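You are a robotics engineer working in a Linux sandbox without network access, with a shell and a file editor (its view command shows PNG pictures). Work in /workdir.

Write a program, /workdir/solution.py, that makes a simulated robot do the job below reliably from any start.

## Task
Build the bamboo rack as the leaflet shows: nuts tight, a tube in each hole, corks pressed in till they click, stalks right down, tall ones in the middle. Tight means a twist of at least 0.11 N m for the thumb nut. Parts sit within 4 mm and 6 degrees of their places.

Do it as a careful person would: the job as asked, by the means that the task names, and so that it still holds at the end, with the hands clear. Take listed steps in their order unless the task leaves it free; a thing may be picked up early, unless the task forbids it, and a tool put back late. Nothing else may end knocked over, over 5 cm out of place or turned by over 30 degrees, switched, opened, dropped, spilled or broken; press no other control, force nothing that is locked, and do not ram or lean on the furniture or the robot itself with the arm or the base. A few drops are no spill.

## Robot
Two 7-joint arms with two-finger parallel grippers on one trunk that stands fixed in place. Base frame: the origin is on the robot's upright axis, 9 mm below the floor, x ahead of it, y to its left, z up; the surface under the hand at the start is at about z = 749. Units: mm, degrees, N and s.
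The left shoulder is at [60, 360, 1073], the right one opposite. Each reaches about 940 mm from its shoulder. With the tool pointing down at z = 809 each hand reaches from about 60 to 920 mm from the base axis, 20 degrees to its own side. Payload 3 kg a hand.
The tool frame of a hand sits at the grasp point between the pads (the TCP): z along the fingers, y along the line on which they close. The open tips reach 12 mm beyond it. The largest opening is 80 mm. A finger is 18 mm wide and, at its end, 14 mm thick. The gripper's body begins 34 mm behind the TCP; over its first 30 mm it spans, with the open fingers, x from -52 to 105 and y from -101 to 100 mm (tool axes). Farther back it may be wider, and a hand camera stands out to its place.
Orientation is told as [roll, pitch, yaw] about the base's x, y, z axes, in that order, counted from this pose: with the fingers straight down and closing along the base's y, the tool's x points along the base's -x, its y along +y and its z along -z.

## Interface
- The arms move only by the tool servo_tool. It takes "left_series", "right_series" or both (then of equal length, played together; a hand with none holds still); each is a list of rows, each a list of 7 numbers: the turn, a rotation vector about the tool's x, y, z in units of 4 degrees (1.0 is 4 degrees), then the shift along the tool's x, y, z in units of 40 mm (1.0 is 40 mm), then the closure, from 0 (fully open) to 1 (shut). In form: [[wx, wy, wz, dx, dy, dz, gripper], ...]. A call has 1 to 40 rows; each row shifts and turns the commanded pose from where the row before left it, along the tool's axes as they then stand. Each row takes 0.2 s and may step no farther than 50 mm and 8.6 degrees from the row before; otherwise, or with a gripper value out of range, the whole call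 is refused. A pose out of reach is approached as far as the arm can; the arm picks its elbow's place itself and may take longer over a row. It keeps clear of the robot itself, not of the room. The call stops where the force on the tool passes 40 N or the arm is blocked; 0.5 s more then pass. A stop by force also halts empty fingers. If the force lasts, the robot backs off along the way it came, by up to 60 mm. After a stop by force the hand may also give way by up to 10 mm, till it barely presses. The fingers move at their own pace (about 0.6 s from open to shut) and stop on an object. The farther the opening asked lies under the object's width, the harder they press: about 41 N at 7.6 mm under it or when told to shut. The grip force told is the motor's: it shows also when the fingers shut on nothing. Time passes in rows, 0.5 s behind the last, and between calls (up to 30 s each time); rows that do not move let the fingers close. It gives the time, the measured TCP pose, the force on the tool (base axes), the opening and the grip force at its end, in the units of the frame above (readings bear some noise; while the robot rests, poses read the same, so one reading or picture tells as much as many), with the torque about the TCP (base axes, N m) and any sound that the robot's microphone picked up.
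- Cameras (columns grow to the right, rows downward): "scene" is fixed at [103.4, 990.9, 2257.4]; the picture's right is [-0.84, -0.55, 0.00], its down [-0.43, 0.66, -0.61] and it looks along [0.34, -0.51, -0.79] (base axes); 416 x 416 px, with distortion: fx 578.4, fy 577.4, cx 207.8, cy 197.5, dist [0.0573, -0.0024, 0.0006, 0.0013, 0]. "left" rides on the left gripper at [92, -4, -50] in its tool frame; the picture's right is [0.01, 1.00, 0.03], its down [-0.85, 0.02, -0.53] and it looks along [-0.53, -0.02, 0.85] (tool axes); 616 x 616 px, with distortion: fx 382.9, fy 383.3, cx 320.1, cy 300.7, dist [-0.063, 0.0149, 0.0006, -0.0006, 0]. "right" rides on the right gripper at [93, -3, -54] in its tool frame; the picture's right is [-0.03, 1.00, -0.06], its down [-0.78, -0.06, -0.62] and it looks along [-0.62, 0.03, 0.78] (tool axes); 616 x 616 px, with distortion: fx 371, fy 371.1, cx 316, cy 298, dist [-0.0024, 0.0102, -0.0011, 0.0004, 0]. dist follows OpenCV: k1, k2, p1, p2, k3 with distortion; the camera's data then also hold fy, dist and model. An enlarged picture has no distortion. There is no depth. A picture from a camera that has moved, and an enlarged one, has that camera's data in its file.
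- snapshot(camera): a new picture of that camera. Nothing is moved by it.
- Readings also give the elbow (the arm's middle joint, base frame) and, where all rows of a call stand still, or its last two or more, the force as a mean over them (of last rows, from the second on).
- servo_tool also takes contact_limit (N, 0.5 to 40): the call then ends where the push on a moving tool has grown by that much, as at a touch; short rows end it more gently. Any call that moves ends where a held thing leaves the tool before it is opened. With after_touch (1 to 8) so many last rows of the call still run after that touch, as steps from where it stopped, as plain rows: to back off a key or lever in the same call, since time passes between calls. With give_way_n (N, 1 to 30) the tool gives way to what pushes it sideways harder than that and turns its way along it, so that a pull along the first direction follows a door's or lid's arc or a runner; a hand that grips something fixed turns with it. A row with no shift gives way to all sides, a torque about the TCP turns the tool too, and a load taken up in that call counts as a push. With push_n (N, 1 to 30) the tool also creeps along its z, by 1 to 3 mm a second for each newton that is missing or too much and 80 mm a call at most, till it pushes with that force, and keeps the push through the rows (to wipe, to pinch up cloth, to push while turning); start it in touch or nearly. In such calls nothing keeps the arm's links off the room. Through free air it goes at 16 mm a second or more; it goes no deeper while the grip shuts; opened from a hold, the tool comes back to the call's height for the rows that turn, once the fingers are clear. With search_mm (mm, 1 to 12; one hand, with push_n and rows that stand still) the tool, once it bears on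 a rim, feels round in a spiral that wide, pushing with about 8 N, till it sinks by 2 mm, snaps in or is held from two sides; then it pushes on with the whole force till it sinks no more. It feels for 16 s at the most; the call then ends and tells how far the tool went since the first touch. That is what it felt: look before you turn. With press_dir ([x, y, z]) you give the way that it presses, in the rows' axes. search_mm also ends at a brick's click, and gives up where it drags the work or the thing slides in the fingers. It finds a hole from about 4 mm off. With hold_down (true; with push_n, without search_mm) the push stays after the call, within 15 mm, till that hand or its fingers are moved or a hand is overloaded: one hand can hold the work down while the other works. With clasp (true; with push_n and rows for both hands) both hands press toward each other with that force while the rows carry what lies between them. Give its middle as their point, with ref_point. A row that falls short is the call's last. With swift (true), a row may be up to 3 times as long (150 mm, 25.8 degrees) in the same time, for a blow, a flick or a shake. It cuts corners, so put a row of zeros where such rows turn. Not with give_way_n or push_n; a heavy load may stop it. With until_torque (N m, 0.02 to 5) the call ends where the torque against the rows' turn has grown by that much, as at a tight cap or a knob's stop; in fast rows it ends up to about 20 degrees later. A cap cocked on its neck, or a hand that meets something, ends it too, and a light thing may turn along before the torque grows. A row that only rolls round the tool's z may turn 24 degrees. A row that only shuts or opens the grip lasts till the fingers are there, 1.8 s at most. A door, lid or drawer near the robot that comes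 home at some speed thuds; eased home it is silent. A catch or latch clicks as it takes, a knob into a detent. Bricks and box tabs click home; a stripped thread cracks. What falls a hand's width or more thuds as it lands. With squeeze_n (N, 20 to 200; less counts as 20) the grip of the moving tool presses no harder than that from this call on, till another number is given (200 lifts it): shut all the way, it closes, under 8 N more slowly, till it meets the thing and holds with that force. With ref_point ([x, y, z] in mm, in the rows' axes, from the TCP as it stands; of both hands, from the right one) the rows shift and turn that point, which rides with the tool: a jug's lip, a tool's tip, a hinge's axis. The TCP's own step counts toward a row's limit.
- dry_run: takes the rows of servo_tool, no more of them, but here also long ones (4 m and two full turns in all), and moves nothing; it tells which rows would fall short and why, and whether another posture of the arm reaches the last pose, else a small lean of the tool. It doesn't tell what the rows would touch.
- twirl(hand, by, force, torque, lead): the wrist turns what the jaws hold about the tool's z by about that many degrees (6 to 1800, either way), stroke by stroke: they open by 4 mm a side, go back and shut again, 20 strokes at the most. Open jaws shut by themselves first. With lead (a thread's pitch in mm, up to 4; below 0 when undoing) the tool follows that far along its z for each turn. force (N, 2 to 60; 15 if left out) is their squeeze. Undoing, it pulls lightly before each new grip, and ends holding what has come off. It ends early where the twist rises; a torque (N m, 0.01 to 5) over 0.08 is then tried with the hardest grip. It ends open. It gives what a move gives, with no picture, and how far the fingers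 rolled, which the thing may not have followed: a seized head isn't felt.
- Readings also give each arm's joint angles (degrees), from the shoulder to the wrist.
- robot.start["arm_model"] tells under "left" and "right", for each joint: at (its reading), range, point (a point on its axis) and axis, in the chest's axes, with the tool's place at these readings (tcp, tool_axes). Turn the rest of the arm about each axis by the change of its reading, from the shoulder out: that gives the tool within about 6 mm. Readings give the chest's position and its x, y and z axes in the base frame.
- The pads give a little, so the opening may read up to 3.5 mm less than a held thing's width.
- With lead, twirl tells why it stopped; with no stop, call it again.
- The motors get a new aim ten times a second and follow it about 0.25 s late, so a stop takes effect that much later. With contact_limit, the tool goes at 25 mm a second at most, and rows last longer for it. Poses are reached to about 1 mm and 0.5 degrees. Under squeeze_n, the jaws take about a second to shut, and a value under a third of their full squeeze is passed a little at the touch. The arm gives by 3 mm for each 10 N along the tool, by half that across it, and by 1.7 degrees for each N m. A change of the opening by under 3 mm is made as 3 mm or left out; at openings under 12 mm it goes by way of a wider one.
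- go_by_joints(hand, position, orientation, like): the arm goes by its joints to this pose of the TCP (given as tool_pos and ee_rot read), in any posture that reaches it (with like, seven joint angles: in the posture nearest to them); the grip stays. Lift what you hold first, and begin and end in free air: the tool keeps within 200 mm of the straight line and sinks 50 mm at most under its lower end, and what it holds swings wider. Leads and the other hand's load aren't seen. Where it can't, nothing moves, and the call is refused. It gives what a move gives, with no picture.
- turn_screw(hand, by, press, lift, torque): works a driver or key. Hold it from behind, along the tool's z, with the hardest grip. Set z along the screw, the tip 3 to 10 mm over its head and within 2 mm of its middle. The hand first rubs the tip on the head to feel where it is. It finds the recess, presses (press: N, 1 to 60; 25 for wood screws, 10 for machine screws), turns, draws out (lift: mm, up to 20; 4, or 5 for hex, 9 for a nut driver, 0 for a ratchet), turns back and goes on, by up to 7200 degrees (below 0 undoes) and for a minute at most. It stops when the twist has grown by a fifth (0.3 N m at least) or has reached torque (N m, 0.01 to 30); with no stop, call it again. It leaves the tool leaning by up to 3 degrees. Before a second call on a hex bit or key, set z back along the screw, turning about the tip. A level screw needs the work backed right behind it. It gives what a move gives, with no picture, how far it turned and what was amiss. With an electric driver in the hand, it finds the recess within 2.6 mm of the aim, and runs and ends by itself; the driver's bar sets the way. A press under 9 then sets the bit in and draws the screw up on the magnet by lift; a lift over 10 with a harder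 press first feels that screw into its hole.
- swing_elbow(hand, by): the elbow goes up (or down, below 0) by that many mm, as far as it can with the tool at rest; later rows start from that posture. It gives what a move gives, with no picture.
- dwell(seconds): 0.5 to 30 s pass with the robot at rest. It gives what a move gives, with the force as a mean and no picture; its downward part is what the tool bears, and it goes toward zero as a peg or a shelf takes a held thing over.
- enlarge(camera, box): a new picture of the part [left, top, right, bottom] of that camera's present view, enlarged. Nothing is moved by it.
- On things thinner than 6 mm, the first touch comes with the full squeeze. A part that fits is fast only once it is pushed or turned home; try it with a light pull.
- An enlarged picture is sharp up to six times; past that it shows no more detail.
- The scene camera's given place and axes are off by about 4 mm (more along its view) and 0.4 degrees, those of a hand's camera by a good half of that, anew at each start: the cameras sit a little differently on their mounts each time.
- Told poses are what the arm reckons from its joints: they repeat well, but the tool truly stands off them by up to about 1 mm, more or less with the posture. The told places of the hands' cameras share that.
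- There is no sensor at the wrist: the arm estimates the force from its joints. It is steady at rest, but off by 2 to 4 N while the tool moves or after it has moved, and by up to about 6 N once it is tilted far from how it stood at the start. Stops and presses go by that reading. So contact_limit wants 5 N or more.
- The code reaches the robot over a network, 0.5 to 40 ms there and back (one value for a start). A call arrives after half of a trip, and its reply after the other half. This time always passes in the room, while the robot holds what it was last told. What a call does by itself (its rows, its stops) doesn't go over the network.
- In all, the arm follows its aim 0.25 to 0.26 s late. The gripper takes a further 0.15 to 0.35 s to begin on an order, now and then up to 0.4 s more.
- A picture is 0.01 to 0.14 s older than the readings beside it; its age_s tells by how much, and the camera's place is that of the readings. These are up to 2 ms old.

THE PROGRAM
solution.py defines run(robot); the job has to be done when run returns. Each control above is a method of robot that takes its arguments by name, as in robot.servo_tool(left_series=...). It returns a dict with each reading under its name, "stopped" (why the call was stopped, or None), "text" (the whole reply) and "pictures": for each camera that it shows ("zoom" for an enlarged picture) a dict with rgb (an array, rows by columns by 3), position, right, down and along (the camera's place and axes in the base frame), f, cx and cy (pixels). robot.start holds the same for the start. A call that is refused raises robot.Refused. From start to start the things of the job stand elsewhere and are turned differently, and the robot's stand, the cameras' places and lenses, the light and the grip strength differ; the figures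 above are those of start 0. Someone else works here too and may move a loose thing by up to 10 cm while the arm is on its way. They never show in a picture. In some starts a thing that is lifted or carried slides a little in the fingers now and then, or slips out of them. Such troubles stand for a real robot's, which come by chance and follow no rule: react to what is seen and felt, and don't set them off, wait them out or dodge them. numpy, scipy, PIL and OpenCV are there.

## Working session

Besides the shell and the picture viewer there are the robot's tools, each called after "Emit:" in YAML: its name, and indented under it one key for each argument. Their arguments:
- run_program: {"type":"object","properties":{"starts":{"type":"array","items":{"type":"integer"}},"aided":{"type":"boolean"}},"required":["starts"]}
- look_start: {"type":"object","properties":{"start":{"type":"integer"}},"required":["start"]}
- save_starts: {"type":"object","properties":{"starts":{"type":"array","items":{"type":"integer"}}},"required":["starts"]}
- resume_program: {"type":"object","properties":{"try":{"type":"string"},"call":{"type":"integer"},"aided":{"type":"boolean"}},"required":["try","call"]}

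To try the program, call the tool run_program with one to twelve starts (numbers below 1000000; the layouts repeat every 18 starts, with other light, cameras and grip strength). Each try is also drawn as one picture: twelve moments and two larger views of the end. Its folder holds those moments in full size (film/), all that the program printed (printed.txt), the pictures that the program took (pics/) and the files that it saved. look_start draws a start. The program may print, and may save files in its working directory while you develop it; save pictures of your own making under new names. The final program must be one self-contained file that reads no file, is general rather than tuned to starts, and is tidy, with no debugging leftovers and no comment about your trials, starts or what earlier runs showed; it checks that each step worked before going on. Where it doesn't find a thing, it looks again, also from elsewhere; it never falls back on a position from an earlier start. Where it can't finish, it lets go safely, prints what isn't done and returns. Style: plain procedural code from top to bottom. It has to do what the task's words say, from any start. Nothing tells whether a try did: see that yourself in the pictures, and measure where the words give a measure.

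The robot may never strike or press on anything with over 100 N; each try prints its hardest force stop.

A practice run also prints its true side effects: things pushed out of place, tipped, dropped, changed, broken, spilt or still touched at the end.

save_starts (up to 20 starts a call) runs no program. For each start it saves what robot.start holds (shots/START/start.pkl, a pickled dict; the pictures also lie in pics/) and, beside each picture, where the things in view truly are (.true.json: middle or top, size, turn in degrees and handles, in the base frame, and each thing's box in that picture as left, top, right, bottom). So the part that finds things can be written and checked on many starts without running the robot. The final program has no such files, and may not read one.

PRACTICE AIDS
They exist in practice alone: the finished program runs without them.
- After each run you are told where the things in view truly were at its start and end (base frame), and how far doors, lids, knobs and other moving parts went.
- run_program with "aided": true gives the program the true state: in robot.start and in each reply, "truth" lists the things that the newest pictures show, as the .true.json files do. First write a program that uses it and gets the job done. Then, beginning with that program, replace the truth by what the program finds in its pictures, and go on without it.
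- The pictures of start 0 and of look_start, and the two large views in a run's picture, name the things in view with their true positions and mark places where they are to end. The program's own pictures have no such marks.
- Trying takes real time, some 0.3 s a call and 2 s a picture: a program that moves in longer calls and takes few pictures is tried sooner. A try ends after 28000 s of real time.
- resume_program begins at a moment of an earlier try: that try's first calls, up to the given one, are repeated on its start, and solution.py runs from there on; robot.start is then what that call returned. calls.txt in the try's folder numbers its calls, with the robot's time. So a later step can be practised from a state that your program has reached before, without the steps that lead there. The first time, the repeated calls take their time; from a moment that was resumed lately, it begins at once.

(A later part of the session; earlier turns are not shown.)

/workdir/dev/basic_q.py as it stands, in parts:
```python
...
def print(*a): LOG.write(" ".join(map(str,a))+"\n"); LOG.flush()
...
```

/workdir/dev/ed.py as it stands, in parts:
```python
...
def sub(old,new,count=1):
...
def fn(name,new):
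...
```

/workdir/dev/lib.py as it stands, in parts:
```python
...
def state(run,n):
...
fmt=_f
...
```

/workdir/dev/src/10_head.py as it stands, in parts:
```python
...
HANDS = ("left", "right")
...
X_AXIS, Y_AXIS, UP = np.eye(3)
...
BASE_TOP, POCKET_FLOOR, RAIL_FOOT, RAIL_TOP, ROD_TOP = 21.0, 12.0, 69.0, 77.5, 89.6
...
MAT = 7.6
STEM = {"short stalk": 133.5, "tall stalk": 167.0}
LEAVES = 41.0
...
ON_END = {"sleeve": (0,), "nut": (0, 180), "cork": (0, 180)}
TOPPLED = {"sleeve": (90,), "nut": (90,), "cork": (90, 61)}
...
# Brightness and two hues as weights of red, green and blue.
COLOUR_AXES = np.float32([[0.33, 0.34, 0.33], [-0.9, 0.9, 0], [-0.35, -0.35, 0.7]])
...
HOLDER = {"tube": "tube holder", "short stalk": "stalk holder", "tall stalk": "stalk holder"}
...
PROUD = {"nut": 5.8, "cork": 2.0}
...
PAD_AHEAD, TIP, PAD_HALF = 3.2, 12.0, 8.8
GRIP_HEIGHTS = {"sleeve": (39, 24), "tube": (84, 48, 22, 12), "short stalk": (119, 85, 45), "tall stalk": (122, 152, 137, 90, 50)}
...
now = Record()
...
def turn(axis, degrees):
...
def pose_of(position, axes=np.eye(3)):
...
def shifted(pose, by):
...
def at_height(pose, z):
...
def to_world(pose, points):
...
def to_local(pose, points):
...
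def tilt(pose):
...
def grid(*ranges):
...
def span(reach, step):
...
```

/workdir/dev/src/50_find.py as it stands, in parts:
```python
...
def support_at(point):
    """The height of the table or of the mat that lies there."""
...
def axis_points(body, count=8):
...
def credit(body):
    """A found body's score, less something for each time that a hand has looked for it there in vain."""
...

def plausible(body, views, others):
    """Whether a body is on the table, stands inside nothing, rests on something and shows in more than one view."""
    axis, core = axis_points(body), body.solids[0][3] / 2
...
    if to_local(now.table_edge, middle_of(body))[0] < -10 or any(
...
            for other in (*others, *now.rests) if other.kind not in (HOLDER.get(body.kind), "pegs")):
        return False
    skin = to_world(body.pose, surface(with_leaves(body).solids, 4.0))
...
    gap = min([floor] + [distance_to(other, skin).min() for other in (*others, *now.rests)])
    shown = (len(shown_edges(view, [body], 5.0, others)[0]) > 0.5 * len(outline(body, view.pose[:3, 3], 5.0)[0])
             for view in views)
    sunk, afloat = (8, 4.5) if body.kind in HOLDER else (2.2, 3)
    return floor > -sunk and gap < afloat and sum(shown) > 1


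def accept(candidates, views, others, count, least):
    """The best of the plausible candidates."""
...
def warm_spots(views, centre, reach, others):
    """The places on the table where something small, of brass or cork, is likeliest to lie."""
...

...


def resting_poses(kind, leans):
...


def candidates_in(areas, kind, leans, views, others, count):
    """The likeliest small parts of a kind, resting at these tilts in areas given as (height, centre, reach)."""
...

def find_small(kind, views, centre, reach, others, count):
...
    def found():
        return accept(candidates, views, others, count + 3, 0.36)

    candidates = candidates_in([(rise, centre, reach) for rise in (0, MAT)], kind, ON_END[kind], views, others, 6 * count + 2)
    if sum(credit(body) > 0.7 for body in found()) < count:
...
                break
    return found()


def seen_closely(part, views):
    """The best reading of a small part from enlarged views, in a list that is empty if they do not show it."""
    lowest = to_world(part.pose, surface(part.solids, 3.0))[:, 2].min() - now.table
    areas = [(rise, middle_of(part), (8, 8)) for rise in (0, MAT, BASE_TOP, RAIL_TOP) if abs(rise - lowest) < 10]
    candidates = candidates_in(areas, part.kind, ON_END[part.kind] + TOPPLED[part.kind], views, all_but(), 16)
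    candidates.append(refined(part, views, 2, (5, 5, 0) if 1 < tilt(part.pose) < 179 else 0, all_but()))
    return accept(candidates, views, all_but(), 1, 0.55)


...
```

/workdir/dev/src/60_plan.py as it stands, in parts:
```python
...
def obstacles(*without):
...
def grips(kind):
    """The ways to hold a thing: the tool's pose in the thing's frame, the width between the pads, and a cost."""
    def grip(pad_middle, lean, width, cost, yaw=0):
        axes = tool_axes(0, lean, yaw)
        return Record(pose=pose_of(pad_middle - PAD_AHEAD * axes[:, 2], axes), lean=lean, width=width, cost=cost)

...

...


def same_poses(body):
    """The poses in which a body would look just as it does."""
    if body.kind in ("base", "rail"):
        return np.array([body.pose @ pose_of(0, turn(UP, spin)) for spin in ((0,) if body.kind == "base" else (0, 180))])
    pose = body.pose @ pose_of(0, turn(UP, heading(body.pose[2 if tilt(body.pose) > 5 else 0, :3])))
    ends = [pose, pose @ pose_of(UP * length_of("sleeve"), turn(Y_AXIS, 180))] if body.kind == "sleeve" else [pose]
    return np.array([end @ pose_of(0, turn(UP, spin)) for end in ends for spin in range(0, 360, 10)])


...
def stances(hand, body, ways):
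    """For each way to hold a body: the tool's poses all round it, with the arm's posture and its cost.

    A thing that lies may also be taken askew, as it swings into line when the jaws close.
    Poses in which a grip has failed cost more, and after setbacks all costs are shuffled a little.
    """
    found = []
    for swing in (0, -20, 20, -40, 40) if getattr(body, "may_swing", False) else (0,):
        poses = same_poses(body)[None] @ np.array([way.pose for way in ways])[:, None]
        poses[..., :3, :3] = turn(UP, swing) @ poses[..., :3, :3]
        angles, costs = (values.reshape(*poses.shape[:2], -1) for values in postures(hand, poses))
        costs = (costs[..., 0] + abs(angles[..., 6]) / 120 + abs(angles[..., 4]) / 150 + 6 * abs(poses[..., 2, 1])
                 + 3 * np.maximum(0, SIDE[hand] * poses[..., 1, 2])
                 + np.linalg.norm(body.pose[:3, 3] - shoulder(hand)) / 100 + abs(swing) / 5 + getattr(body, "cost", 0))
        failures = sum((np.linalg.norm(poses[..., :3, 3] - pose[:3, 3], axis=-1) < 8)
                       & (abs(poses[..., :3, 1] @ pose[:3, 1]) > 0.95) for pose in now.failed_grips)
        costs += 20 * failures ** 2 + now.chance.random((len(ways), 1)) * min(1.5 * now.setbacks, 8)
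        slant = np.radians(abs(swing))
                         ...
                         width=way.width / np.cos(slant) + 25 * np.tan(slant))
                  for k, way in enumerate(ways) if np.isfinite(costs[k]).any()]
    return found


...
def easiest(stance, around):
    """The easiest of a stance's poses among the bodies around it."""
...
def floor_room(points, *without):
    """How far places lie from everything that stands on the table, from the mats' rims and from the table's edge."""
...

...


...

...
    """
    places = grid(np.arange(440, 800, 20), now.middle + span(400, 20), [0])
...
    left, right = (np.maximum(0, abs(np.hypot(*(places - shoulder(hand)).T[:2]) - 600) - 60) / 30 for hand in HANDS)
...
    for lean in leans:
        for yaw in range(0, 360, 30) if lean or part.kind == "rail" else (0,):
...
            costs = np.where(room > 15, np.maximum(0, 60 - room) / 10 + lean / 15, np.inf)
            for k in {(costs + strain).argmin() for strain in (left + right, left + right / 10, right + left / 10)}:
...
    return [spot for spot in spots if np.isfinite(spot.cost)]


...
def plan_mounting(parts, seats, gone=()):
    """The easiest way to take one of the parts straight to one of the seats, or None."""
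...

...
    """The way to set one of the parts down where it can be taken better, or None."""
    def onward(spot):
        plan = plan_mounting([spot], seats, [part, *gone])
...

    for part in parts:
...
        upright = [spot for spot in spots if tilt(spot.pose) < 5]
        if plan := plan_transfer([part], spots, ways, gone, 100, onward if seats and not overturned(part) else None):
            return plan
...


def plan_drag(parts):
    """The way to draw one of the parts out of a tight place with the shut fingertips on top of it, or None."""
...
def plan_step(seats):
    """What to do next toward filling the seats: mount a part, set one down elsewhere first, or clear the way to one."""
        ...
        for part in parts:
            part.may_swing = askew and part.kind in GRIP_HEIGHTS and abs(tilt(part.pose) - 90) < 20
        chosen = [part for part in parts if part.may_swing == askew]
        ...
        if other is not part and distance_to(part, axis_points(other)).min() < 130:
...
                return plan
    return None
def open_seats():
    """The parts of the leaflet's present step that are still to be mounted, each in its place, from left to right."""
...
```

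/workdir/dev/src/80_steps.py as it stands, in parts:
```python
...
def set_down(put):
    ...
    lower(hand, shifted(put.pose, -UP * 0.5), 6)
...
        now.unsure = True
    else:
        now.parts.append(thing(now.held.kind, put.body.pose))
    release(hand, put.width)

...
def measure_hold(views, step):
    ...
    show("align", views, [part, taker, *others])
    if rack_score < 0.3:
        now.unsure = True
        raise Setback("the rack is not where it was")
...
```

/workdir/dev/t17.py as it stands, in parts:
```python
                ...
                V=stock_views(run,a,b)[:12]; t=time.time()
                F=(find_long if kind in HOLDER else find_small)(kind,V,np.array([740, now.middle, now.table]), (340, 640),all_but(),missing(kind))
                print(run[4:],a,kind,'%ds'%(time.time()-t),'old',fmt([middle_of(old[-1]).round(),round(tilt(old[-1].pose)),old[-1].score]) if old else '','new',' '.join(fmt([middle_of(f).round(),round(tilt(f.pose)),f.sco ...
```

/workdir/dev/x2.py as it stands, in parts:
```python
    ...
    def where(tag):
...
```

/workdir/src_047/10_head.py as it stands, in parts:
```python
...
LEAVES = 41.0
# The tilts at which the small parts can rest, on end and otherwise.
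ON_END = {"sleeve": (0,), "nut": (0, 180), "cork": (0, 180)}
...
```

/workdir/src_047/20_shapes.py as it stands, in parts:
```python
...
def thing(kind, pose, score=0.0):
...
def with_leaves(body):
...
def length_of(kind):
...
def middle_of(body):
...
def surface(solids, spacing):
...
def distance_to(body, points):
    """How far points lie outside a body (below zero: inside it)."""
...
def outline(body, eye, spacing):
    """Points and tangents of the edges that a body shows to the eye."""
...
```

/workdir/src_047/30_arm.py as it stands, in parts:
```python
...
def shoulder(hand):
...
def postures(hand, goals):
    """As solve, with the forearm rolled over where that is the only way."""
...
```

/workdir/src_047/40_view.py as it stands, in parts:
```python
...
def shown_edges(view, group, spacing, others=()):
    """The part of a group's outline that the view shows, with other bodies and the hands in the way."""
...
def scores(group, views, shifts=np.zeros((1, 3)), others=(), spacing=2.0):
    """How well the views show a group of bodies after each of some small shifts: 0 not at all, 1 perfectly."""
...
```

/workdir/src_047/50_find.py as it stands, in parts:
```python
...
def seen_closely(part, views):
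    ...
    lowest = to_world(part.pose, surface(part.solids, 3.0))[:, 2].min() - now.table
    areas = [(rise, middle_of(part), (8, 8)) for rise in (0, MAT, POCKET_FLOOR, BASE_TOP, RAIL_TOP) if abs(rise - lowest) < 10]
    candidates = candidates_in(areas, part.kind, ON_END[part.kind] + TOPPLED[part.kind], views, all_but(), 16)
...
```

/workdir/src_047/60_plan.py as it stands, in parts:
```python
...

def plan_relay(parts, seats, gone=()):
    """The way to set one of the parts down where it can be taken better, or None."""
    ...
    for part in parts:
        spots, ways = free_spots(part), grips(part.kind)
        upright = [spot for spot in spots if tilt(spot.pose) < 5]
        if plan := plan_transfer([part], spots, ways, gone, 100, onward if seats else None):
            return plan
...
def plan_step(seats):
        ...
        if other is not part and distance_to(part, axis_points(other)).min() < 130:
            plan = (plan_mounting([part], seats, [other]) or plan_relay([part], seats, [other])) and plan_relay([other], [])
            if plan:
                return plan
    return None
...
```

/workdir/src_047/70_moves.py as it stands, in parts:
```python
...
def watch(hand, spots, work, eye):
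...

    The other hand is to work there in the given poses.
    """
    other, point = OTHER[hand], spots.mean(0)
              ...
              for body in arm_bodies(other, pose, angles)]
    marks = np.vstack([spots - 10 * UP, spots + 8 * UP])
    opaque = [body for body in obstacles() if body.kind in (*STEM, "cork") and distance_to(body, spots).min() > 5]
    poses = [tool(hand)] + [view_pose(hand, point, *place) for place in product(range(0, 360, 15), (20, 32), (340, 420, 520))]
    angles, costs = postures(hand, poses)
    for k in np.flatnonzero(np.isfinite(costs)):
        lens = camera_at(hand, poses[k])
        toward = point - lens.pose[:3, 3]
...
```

```bash
cd /workdir/dev; cat > _e.py <<'EOF'
from ed import *
fn("resting_poses",'''def at_rest(kind, lean, yaw):
    """The pose of a part that touches level ground at a tilt, with its middle over the origin."""
    body, axes = thing(kind, np.eye(4)), turn(UP, yaw) @ turn(Y_AXIS, lean)
    return at_height(pose_of(-axes @ middle_of(body), axes), -(surface(body.solids, 3.0) @ axes[2]).min(initial=0))


def resting_poses(kind, leans):
    """All the different poses of a small part at these tilts."""
    yaws = {0: (0,), 180: (0,), 90: range(0, 180, 10) if kind == "sleeve" else range(0, 360, 20)}
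    return [at_rest(kind, lean, yaw) for lean in leans for yaw in yaws.get(lean, range(0, 360, 20))]
''')
fn("find_small",'''def find_small(kind, views, centre, reach, others, count):
    """So many sleeves, nuts or corks and a few runners-up: on end, or failing that toppled, on the rack or leaning."""
    def found():
        return accept(candidates, views, others, count + 3, 0.36)

    candidates = candidates_in([(rise, centre, reach) for rise in (0, MAT)], kind, ON_END[kind], views, others, 6 * count + 2)
    if sum(credit(body) > 0.7 for body in found()) < count:
        spots = list(product((0, MAT), warm_spots(views, centre, reach, others), [[length_of(kind) / 2 + 4] * 2]))
        on_rack = [(rise, now.base.pose[:3, 3], (130, 130)) for rise in (BASE_TOP, RAIL_TOP)]
        for areas, leans in ((spots, TOPPLED[kind]), (on_rack, ON_END[kind] + TOPPLED[kind]), (spots, LEANING[kind])):
            candidates += candidates_in(areas, kind, leans, views, others, 24)
            if sum(credit(body) > 0.62 for body in found()) >= count:
                break
    return found()
''')
sub('''# The tilts at which the small parts can rest, on end and otherwise.''','''# The tilts at which the small parts can rest: on end, toppled, and leaning on something.''')
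sub('''"cork": (90, 61)}
''','''"cork": (90, 61)}
LEANING = {"sleeve": (30, 50, 70), "nut": (30, 60, 120, 150), "cork": (25, 120, 155)}
''')
sub("for rise in (0, MAT, POCKET_FLOOR, BASE_TOP, RAIL_TOP) if","for rise in (0, MAT, BASE_TOP, RAIL_TOP) if")
fn("plausible",'''def plausible(body, views, others):
    """Whether a body is on the table, stands inside nothing, rests on something and shows in more than one view."""
    axis, core = axis_points(body), body.solids[0][3] / 2
    boards = ("mat",) if body.kind in HOLDER else ("mat", "base", "rail")
    if to_local(now.table_edge, middle_of(body))[0] < -10 or any(
            distance_to(other, axis).min() < (-2.5 if other.kind in boards else core)
            for other in (*others, *now.rests) if other.kind not in (HOLDER.get(body.kind), "pegs")):
        return False
    skin = to_world(body.pose, surface(with_leaves(body).solids, 4.0))
    floor = min([skin[:, 2].min() - now.table] + [distance_to(other, skin).min() for other in others if other.kind in boards])
    gap = min([floor] + [distance_to(other, skin).min() for other in (*others, *now.rests)])
    shown = (len(shown_edges(view, [body], 5.0, others)[0]) > 0.5 * len(outline(body, view.pose[:3, 3], 5.0)[0])
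             for view in views)
    sunk, afloat = (8, 4.5) if body.kind in HOLDER else (2.2, 3)
    return floor > -sunk and gap < afloat and sum(shown) > 1
''')
fn("free_spots",'''def free_spots(part, shunned=()):
    """The part at free places that suit one arm or both, upright or lying, and well away from the shunned things.

    A nut or cork that is upside down is tilted just so far that it topples onto its side when it is let go.
    """
    places = grid(np.arange(440, 800, 20), now.middle + span(400, 20), [0])
    for body in shunned:
        places = places[distance_to(body, places + UP * now.table) > 160]
    left, right = (np.maximum(0, abs(np.hypot(*(places - shoulder(hand)).T[:2]) - 600) - 60) / 30 for hand in HANDS)
    leans = (87,) if part.kind in STEM else (0,) if part.kind == "rail" else (110,) if overturned(part) else (0, 90)
    skin, spots = surface(with_leaves(part).solids, 40), []
    for lean in leans:
        for yaw in range(0, 360, 30) if lean or part.kind == "rail" else (0,):
            pose = at_rest(part.kind, lean, yaw)
            room = floor_room(places[:, None] + to_world(pose, skin), part).min(1)
            costs = np.where(room > 15, np.maximum(0, 60 - room) / 10 + lean / 15, np.inf)
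            for k in {(costs + strain).argmin() for strain in (left + right, left + right / 10, right + left / 10)}:
                spot = thing(part.kind, shifted(pose, places[k] + UP * support_at(places[k])))
                spots.append(Record(**vars(spot), cost=costs[k] + (left[k] + right[k]) / 3, hover=25))
    return [spot for spot in spots if np.isfinite(spot.cost)]
''')
sub('''def free_spots(''','''def overturned(part):
    return part.kind in PROUD and tilt(part.pose) > 105


def free_spots(''')
sub("def plan_relay(parts, seats, gone=()):","def plan_relay(parts, seats, gone=(), shunned=()):")
sub("spots, ways = free_spots(part), grips(part.kind)","spots, ways = free_spots(part, shunned), grips(part.kind) + end_grips(part.kind)")
sub("onward if seats else None):","onward if seats and not overturned(part) else None):")
sub("""            plan = (plan_mounting([part], seats, [other]) or plan_relay([part], seats, [other])) and plan_relay([other], [])
            if plan:
                return plan""","""            helps = plan_mounting([part], seats, [other]) or plan_relay([part], seats, [other])
            if helps and (plan := plan_relay([other], [], shunned=[part])):
                return plan""")
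sub('''def same_poses(''','''def end_grips(kind):
    """The ways to hold a small part by its ends, to take it out of a place where the jaws cannot get round it."""
    length, axes = length_of(kind), np.c_[Y_AXIS, UP, X_AXIS]
    return [Record(pose=pose_of([-PAD_AHEAD - out, 0, length / 2], axes), lean=90, width=length, cost=8 + out / 2)
            for out in (0, 3.5, 7) if kind in ON_END]


def same_poses(''')
sub("""    now.parts.append(thing(now.held.kind, put.body.pose))
""","""    if overturned(put.body):
        now.unsure = True
    else:
        now.parts.append(thing(now.held.kind, put.body.pose))
""")
EOF
python3 _e.py; grep -n "def middle_of" -A3 src/*.py; grep -n "def length_of" -A4 src/*.py; cat > t26.py <<'EOF'
exec(open('lib.py').read())
def explain(run,n,kind):
    state(run,n); seats=open_seats(); P=[p for p in now.parts if p.kind==kind]; part=P[-1]
    now.parts=[p for p in now.parts if p.kind!=kind]+[part]
    print(run,n,fmt(part.pose))
    for hand in HANDS:
        S=stances(hand,part,grips(kind)+end_grips(kind)); R=[(int(s.way.lean),round(s.way.width),round(float(easiest(s,obstacles(part)).cost),1)) for s in S]
        print(' ',hand,'stances',len(S),'ok',[r for r in R if r[2]<np.inf])
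    t=time.time(); p=plan_step(seats); print('  plan',p and fmt([p.pick.body.kind,p.hand,p.grip.lean,p.grip.width,p.pick.pose,p.put.body.pose,p.put.pose]),'%ds'%(time.time()-t),flush=True)
    if not p: d=plan_drag([part]); print('  drag',d and fmt([d.hand,d.pose,d.pull,d.cost]))
if __name__=='__main__':
    for a in sys.argv[1:]:
        run,k,kind=a.split(':'); explain(run,int(k),kind)
EOF
(timeout 500 python3 t26.py 047_start110:247:nut 047_start110:546:nut 047_start109:181:nut 047_start111:224:sleeve 047_start116:414:cork > _a.txt 2>&1 & (timeout 250 python3 t17.py 047_start112 sleeve; timeout 250 python3 t17.py 047_start113 nut) > _b.txt 2>&1; wait); cat _a.txt _b.txt
```

```text
src/20_shapes.py:32:def middle_of(body):
src/20_shapes.py-33-    return to_world(body.pose, UP * length_of(body.kind) / 2)
src/20_shapes.py-34-
src/20_shapes.py-35-
src/20_shapes.py:28:def length_of(kind):
src/20_shapes.py-29-    return now.scale * (STEM[kind] + LEAVES if kind in STEM else max([s[6] for s in SOLIDS[kind]], default=0))
src/20_shapes.py-30-
src/20_shapes.py-31-
src/20_shapes.py-32-def middle_of(body):
047_start110 247 <[510.2 -298.8 755.3] z[0 0 -1] x180>
  left stances 21 ok [(-135, 21, 9.9), (-135, 21, 10.9), (-135, 21, 9.9)]
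  right stances 21 ok [(-135, 21, 7.4), (-135, 21, 7.4), (-135, 21, 7.2)]
  plan [nut right -135 20.8 <[510.2 -304.8 758.9] z[0 0.71 -0.71] x90> <[574.1 -81.6 756.1] z[0.94 0 -0.34] x180> <[572.7 -81.6 763] z[0.42 0 -0.91] x-180>] 3s
047_start110 546 <[516.5 -486.2 755.5] z[0 0 -1] x180>
  left stances 0 ok []
  right stances 21 ok [(-135, 21, 7.5), (-135, 21, 9.7), (-135, 21, 6.5)]
  plan [nut right -135 20.8 <[522.5 -486.2 759.1] z[-0.71 0 -0.71] x-180> <[574.1 -81.6 756.1] z[0.94 0 -0.34] x180> <[572.7 -81.6 763] z[0.42 0 -0.91] x-180>] 2s
047_start109 181 <[652.8 -28.2 747.9] z[0 0 1] x0>
  left stances 32 ok []
  right stances 32 ok []
  plan [cork right 0 29.5 <[683.9 -140.1 778.2] z[0 0 -1] x-160> <[620 -340.1 756.5] z[0 0 1] x0> <[620 -340.1 778] z[0 0 -1] x180>] 12s
047_start111 224 <[568.7 89 754.2] z[-0.11 0.99 0] x-81>
  left stances 85 ok []
  right stances 85 ok []
  plan None 57s
  drag [left <[559.6 111.8 774.1] z[-0.17 0 -0.98] x0> [-22.5 -39 0] -14.5]
047_start116 414 <[741.2 135.5 748.7] z[-0.93 -0.36 -0.01] x20>
  left stances 38 ok []
  right stances 23 ok []
  plan None 3s
  drag None
start112 90 sleeve 32s old  new [[726 320 761] 47 0.55] [[[1032 703] 0.53] [[862 -227] 0.38]]
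start113 137 nut 8s old [[705 138 743] 0 0.84] new [[705 138 743] 0 0.84] 
start113 212 nut 33s old  new [[746 190 819] 0 0.59] [[[700 237] 0.38]]
```

```bash
cd /workdir/dev; cat > _e.py <<'EOF'
from ed import *
sub("""    return [Record(pose=pose_of([-PAD_AHEAD - out, 0, length / 2], axes), lean=90, width=length, cost=8 + out / 2)
            for out in (0, 3.5, 7) if kind in ON_END]""","""    return [Record(pose=pose_of([-PAD_AHEAD - out, aside, length / 2], axes), lean=90, width=length, aligns=True,
                   cost=8 + (out + abs(aside)) / 2) for out, aside in product((3.5, 7), (0, -4.5, 4.5)) if kind in ON_END]""")
sub("""        return Record(pose=pose_of(pad_middle - PAD_AHEAD * axes[:, 2], axes), lean=lean, width=width, cost=cost)""",
"""        pose = pose_of(pad_middle - PAD_AHEAD * axes[:, 2], axes)
        return Record(pose=pose, lean=lean, width=width, aligns=kind in GRIP_HEIGHTS, cost=cost)""")
sub("for k, way in enumerate(ways) if np.isfinite(costs[k]).any()]","for k, way in enumerate(ways) if np.isfinite(costs[k]).any() and (not swing or way.aligns)]")
sub("A thing that lies may also be taken askew, as it swings into line when the jaws close.","A thing that lies may also be taken askew, by a grip that swings it into line as the jaws close.")
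sub("part.may_swing = askew and part.kind in GRIP_HEIGHTS and abs(tilt(part.pose) - 90) < 20","part.may_swing = askew and abs(tilt(part.pose) - 90) < 20")
EOF
python3 _e.py; (timeout 500 python3 t26.py 047_start111:224:sleeve > _a.txt 2>&1 & timeout 500 python3 t26.py 047_start116:414:cork > _b.txt 2>&1; wait); cat _a.txt _b.txt; grep -nE "SETBACK|measured|registered|inserted|rack " /workdir/runs/047_start114/log.txt | sed -n '/cork slipped/,$p' | cut -c1-210 | head -n 50
```

```text
047_start111 224 <[568.7 89 754.2] z[-0.11 0.99 0] x-81>
  left stances 88 ok [(90, 46, 8.5)]
  right stances 88 ok [(90, 46, 9.5)]
  plan [sleeve left 90 46 <[558.5 111 762.3] z[0.34 0.04 -0.94] x-173> <[579.9 199.4 754] z[-0.87 0.5 0] x132> <[561.6 213.6 764.7] z[-0.32 -0.56 -0.77] x-119>] 129s
047_start116 414 <[741.2 135.5 748.7] z[-0.93 -0.36 -0.01] x20>
  left stances 41 ok []
  right stances 23 ok []
  plan None 8s
  drag None
570:1196   827 #460 SETBACK the cork slipped out
600:1253   887 #500 rack 0.81 <[660.8 -42.4 730.5] z[0 0 1] x-99>
638:1371   960 #528 registered True 0.72 [0 1]
639:1371   960 #528 measured 0.58 [0.4 -0.34 -0.73 0.52 0.15 -0] rack 0.57 [-0.04 -0.38 0.23 0.08] host 0.52 [-0.07 -0.03 -0.3]
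647:1388   970 #533 inserted [0.1 0.16 2.64 -0 0 -0]
661:1420   982 #547 registered True 0.66 [0.5 0]
678:1439   999 #558 registered True 0.68 [0 0.5]
679:1439   999 #558 measured 0.56 [0.38 0.07 -0.35 0.45 0.16 -0] rack 0.58 [-0.08 -0.52 0.18 0.03] host 0.53 [-0.9 -0.19 -0.34]
687:1453  1009 #563 inserted [0.52 -0.14 1.83 0 0 0]
699:1474  1019 #575 registered True 0.65 [0 -0.5]
754:1731  1167 #617 registered False 0.52 [1 0.5]
755:1732  1167 #617 measured 0.63 [0.04 -0.34 -0.29 -0.28 -0.45 0.3] rack 0.24 [-1.04 0.25 0.09 0.13] host 0.52 [0.14 0.28 -0.08]
757:1732  1167 #617 SETBACK the rack is not where it was
773:1774  1198 #637 rack 0.78 <[660.8 -42.4 730.9] z[0 0 1] x-99>
785:1795  1214 #646 registered False 0.53 [-0.5 0.5]
786:1795  1214 #646 measured 0.56 [-0.65 -1.22 -0.33 0.11 -0.1 -0.07] rack 0.25 [0.54 -0.05 0.1 0.23] host 0.49 [-2 -1.78 -0.04]
788:1796  1214 #646 SETBACK the rack is not where it was
804:1838  1248 #666 rack 0.79 <[661 -42.5 730.9] z[0 0 1] x-99>
817:1862  1264 #675 registered False 0.51 [-0.5 0.5]
818:1863  1264 #675 measured 0.4 [-1.05 -0.72 0.15 -0.09 -0.49 0.11] rack 0.33 [0.4 0.14 -0.1 0.26] host 0.41 [0.22 -1.08 -0.34]
826:1879  1274 #680 inserted [-0.26 -0.42 2 -0 -0 -0.01]
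838:1901  1285 #692 registered True 0.6 [2 -0.5]
865:1948  1331 #713 registered False 0 [-0.5 0.5]
866:1948  1331 #713 measured 0.35 [0.63 -0.93 -1.04 0.05 0.08 -0.05] rack 0.56 [-1.21 -0.16 0.37 -0.05] host 0.63 [-0.25 -0.27 0]
871:1960  1339 #715 inserted [-0.66 1.71 1.52 -0 -0 -0]
874:1965  1342 #719 registered False 0.55 [0.5 0]
895:1997  1376 #735 registered False 0.48 [0.5 0]
896:1998  1376 #735 measured 0.46 [0.32 -0.02 0.07 0.04 0.29 0.09] rack 0.6 [-0.45 0.18 0.09 0.05] host 0.72 [0.52 -0.34 -0.11]
901:2002  1379 #737 inserted [0.26 0.49 108.1 0 -0 0]
903:2003  1381 #738 SETBACK the tall stalk would not go in
911:2014  1388 #745 registered False 0.43 [0.5 0]
912:2015  1388 #745 measured 0.44 [-0.03 -0.56 0.3 0.15 0.62 0.27] rack 0.62 [-0.41 -0.02 0.06 0.03] host 0.73 [0.14 -0.1 0.01]
917:2019  1391 #747 inserted [-0.21 0.54 108 0 0 0]
919:2020  1392 #748 SETBACK the tall stalk would not go in
927:2032  1400 #755 registered False 0.44 [0.5 0.5]
928:2032  1400 #755 measured 0.43 [0.34 -0.32 -0.06 0.13 0.32 0.25] rack 0.62 [-0.48 -0.38 0.01 -0] host 0.74 [0.36 -0.19 -0.02]
933:2036  1403 #757 inserted [-0.39 0.74 109.8 -0 0 -0]
935:2038  1404 #758 SETBACK the tall stalk would not go in
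972:2107  1484 #804 rack 0.81 <[660.7 -42.5 730.9] z[0 0 1] x-99>
991:2134  1515 #816 SETBACK the tall stalk slipped out
1021:2180  1572 #856 rack 0.81 <[660.8 -42.5 730.7] z[0 0 1] x-99>
1049:2221  1609 #872 registered True 0.71 [-0.5 0]
1050:2221  1609 #872 measured 0.68 [0.64 -0.55 -0.09 0.08 0.7 0.35] rack 0.64 [0.06 0.12 -0.18 0.13] host 0.83 [-0.64 0.09 0.05]
1055:2235  1618 #874 inserted [1.15 -0.03 1.68 -0 -0 0]
1059:2239  1620 #878 registered True 0.76 [0 0]
1086:2286  1674 #897 registered False 0.44 [1.5 0]
1087:2286  1674 #897 measured 0.59 [0.57 0.04 -0.48 -0.04 -0.06 0.17] rack 0.56 [-0.5 0.07 0.25 0.02] host 0.76 [0.39 0.04 0.05]
1092:2299  1682 #899 inserted [0.8 0.75 0.62 0 0 0]
1095:2304  1685 #903 registered True 0.67 [-0.5 0]
1131:2385  1767 #930 registered False 0.3 [1 0]
```

```bash
cd /workdir/dev; sed -n '876,903p' /workdir/runs/047_start114/log.txt | cut -c1-230; grep -n "pic .* align" /workdir/runs/047_start114/log.txt | sed -n '17,23p'
```

```text
1965  1342 #719 pic 69 check
1965  1342 #719 ===== [[tall stalk -25 16.4] [tall stalk 25 16.4] [short stalk 75 16.4]]
1968  1342 #719 plan tall stalk right lean 60 [2.77 0 158.7] pick <[772.5 -370 899.6] z[-0.15 0.85 -0.5] x99> 25.5 8.64 put <[667.7 -18.7 906.8] z[-0.56 0.66 -0.5] x130> 25.5 8.45 True
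      1353 #720 . servo r 35 [] -> [760.6 -413.4 1075.7] e[0.9 1.7 0.5] F[1.9 -1.8 -0.3] w25.9 
      1355 #721 . servo r 7 [] -> [780.7 -416 927.8] e[-0 0.8 0.5] F[1.4 -3.6 -1.2] w25.9 
1976  1355 #722 sighted tall stalk 0.63 [0.11 -0.98 0.01 0 0 -0]
1976  1355 #722 pic 70 pick
      1356 #723 . servo r 2 [] -> [777.7 -400.4 916.5] e[-0.1 0.4 -0.7] F[2.2 -3.4 -1.7] w25.9 
      1358 #724 . servo r 10 [[contact_limit 8]] -> [773.3 -370.7 899.8] e[0.7 0.3 0.2] F[-0.8 -3.2 -0.5] w25.9 
      1360 #725 . servo r 2 [[squeeze_n 20]] -> [773.3 -370.8 899.4] e[0.7 0.2 -0.2] F[-0.1 -2.7 0] w10.8 
      1362 #726 . servo r 5 [] -> [773.5 -370.7 947.6] e[0.2 0.1 0.2] F[2.1 -2.9 0.2] w10.8 
      1367 #727 . servo r 24 [] -> [668 -18.7 1025.2] e[0.3 0 0.3] F[2.8 -3.5 0.3] w10.8 
      1368 #728 . servo r 4 [] -> [668 -18.6 1024.9] e[0.3 0.1 -0] F[2.8 -2 1.7] w10.8 
1988  1368 #729 watch left 109 3.91 <[669.1 206 989.8] z[0 -0.64 -0.77] x90>
      1370 #730 . servo l 2 [] -> [669.1 206.2 989.1] e[-0 0.2 -0.7] F[1.2 -2.5 2.9] w79.9 
      1371 #731 . servo l 4 [] -> [669 206.1 989.3] e[-0.1 0.1 -0.5] F[1.3 -2.4 3.2] w79.9 
1992  1371 #732 watch left 142 6.5 <[483.5 35.7 1033.1] z[0.45 -0.12 -0.88] x165>
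      1375 #733 . servo l 14 [] -> [483.4 34.6 1032.9] e[-0.1 -1.1 -0.2] F[0.3 -3.7 4.7] w79.9 
      1376 #734 . servo l 4 [] -> [483.3 35.9 1032.8] e[-0.2 0.2 -0.3] F[0 -3.2 4.6] w79.9 
1997  1376 #735 registered False 0.48 [0.5 0]
1998  1376 #735 measured 0.46 [0.32 -0.02 0.07 0.04 0.29 0.09] rack 0.6 [-0.45 0.18 0.09 0.05] host 0.72 [0.52 -0.34 -0.11]
1998  1376 #735 pic 71 align
1998  1376 #735 error [2.91 -3.94 -12 -0.7 -0.28 0]
      1378 #736 . servo r 2 [] -> [669.8 -20 1018.9] e[-0.1 0.7 -0.1] F[1.6 -2 -0.3] w10.8 
      1379 #737 . servo r 30 [[contact_limit 9]] -> [670.2 -20.2 1015] e[0.3 0.5 109.3] F[2.5 -1.3 1.5] w10.8 stopped in row 6 (right hand): CONTACT
2002  1379 #737 inserted [0.26 0.49 108.1 0 -0 0]
      1381 #738 . servo r 3 [] -> [670 -20.1 1024.7] e[0.1 0.6 -0.3] F[2.4 -2.1 -3.2] w10.8 
2003  1381 #738 SETBACK the tall stalk would not go in
819:1863  1264 #675 pic 65 align
867:1948  1331 #713 pic 68 align
897:1998  1376 #735 pic 71 align
913:2015  1388 #745 pic 72 align
929:2032  1400 #755 pic 73 align
1051:2222  1609 #872 pic 81 align
1088:2286  1674 #897 pic 84 align
```

```bash
cd /workdir/dev; sed -n '913,918p;929,934p' /workdir/runs/047_start114/log.txt | cut -c1-200; python3 dm.py 047_start114 480 71 73
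```

```text
2015  1388 #745 pic 72 align
2015  1388 #745 error [1.84 -1.41 -11.5 -0.28 -0.66 0]
      1390 #746 . servo r 2 [] -> [668.7 -19.8 1018.8] e[-0.4 0.4 -0.4] F[2.2 -2.3 1] w10.8 
      1391 #747 . servo r 30 [[contact_limit 9]] -> [668.9 -19.7 1014.9] e[-0.2 0.5 109.2] F[2 -2.4 1.4] w10.8 stopped in row 6 (right hand): CONTACT
2019  1391 #747 inserted [-0.21 0.54 108 0 0 0]
      1392 #748 . servo r 3 [] -> [668.8 -19.8 1024.9] e[-0.3 0.4 -0.3] F[1 -3.7 -0.8] w10.8 
2032  1400 #755 pic 73 align
2032  1400 #755 error [2.43 -1.12 -13.2 -0.17 -0.67 -0]
      1402 #756 . servo r 2 [] -> [668.4 -19.7 1017.4] e[-0.6 0.7 -0.3] F[1.8 -2.1 0.3] w10.8 
      1403 #757 . servo r 30 [[contact_limit 9]] -> [668.6 -19.7 1015] e[-0.4 0.7 111] F[2.9 -3.6 2.6] w10.8 stopped in row 5 (right hand): CONTACT
2036  1403 #757 inserted [-0.39 0.74 109.8 -0 0 -0]
      1404 #758 . servo r 3 [] -> [668.7 -19.7 1023.2] e[-0.3 0.7 -0.5] F[1.1 -1.4 -2.9] w11.0 
```

View /workdir/view/m.png

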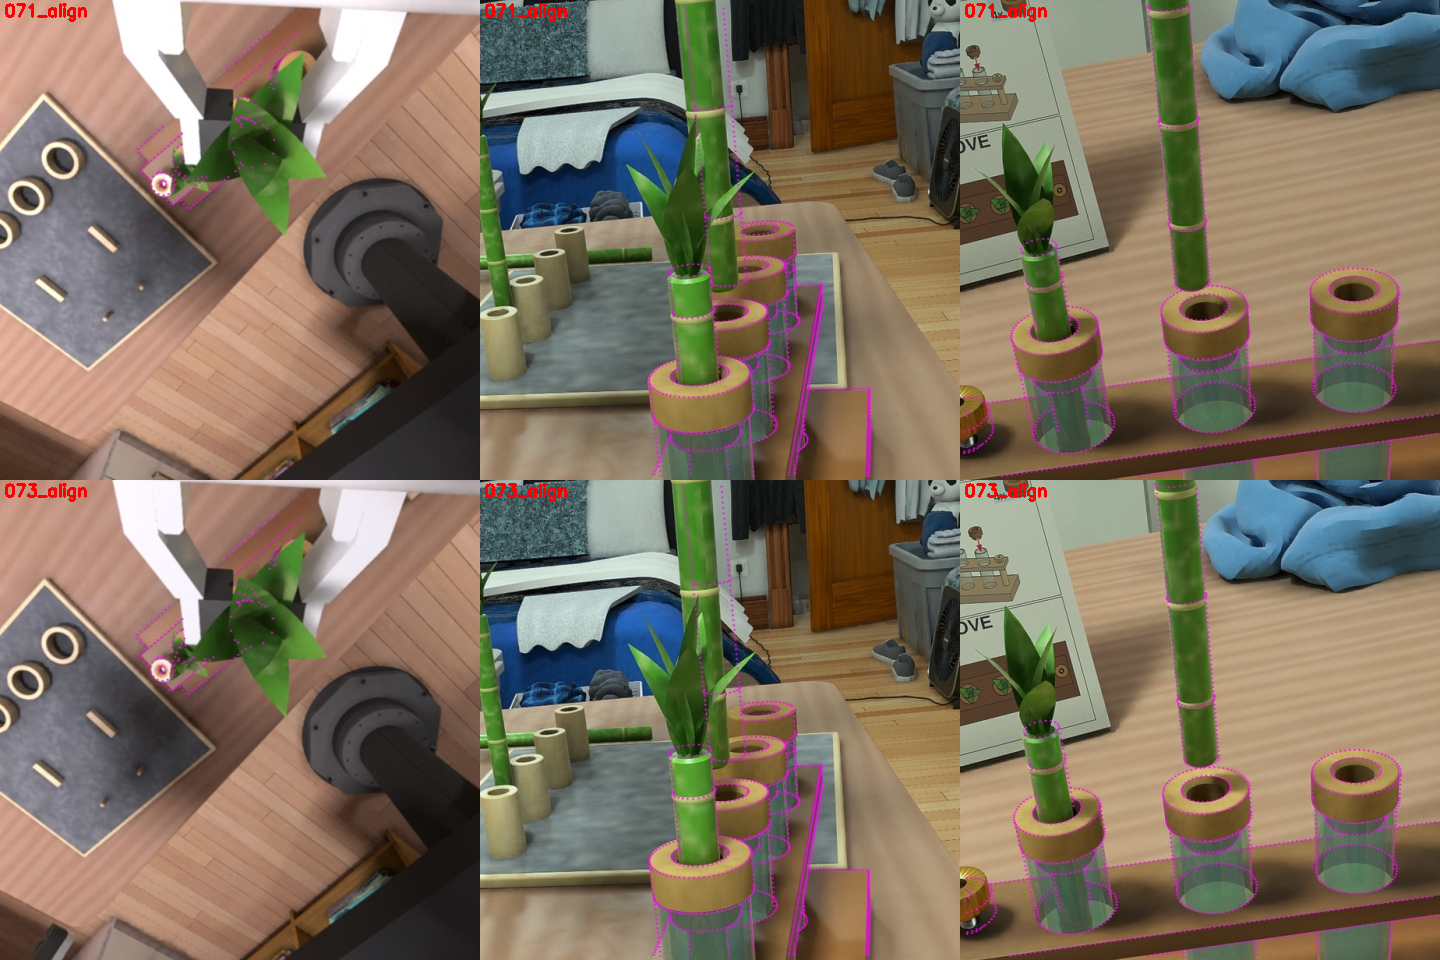

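```bash
cd /workdir/dev; cat > _e.py <<'EOF'
from ed import *
sub("""    marks = np.vstack([spots - 10 * UP, spots + 8 * UP])
""","""    rises = (-10, 8, 30, 50) if now.held and now.held.kind in STEM else (-10, 8)
    marks = np.vstack([spots + rise * UP for rise in rises])
""")
sub("""    angles, costs = postures(hand, poses)
    for k in np.flatnonzero""","""    angles, costs = postures(hand, poses)
    costs += now.chance.random(len(costs)) * min(2 * now.setbacks, 6)
    for k in np.flatnonzero""")
sub("""    The other hand is to work there in the given poses.
""","""    The other hand is to work there in the given poses. After setbacks, other viewpoints get a chance.
""")
EOF
python3 _e.py; sed -n '746,757p' /workdir/runs/047_start114/log.txt | cut -c1-200; n=$(sed -n '756p' /workdir/runs/047_start114/log.txt | awk '{print $5}'); python3 dm.py 047_start114 500 $n
```

```text
      1160 #611 . servo l 40 [] -> [620.2 -120.6 897.9] e[-26.9 -3.8 0.8] F[-0.6 -1.7 3.9] w27.1 
      1161 #612 . servo l 4 [] -> [646.4 -116.1 898.1] e[-0.7 0.7 1] F[0.1 -1.6 3.2] w27.1 
      1162 #613 . servo l 4 [] -> [646.8 -116.5 879.9] e[-0.3 0.3 0.7] F[-0.2 -0.6 2.9] w27.1 
1724  1162 #614 watch right 22 5.97 <[519.8 -254.9 1019.8] z[0.33 0.33 -0.88] x-135>
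      1165 #615 . servo r 10 [] -> [519 -254.7 1020] e[-0.8 0.2 0.2] F[1.9 -1.7 0.8] w43.9 
      1167 #616 . servo r 4 [] -> [519.8 -254.7 1019.7] e[0 0.2 -0.1] F[0.8 -1.9 0.3] w79.9 
1731  1167 #617 trued [1.5 1] 0.49
1731  1167 #617 trued [1.5 0] 0.49
1731  1167 #617 registered False 0.52 [1 0.5]
1732  1167 #617 measured 0.63 [0.04 -0.34 -0.29 -0.28 -0.45 0.3] rack 0.24 [-1.04 0.25 0.09 0.13] host 0.52 [0.14 0.28 -0.08]
1732  1167 #617 pic 61 align
1732  1167 #617 SETBACK the rack is not where it was
```

View /workdir/view/m.png

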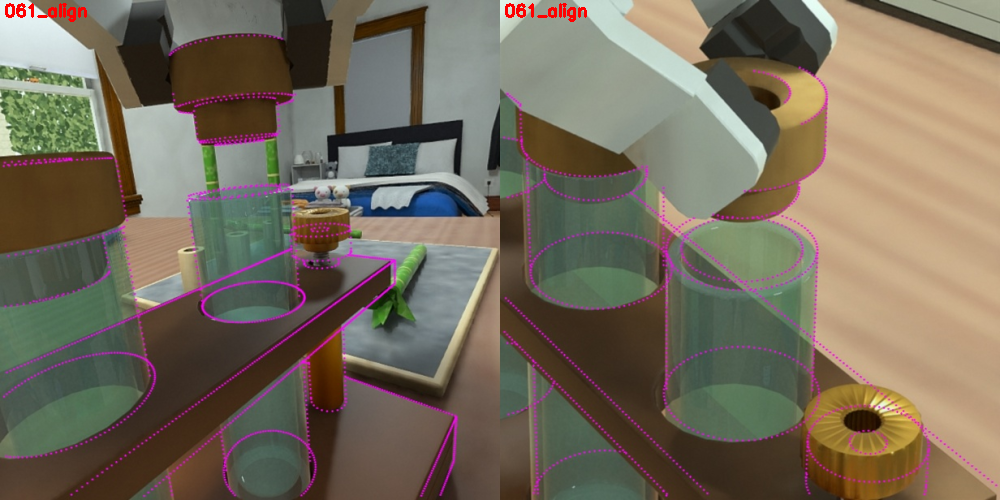

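```bash
cd /workdir/dev; cat > _e.py <<'EOF'
from ed import *
sub("    if rack_score < 0.3:\n","    if rack_score < 0.3 and rack_score + scores([taker], views, others=[part, *others])[0] < 0.65:\n")
EOF
python3 _e.py; (cat sab.py; echo 'SEED=2; REPEAT=1; DROP={"sleeve":.4,"nut":.45,"tube":.2,"cork":.25,"stalk":.25,"rail":.3}') > _x.py; python3 build.py fast exp=_x.py; rm -rf /workdir/src_048; cp -r src /workdir/src_048
```

```text
2279 lines
```

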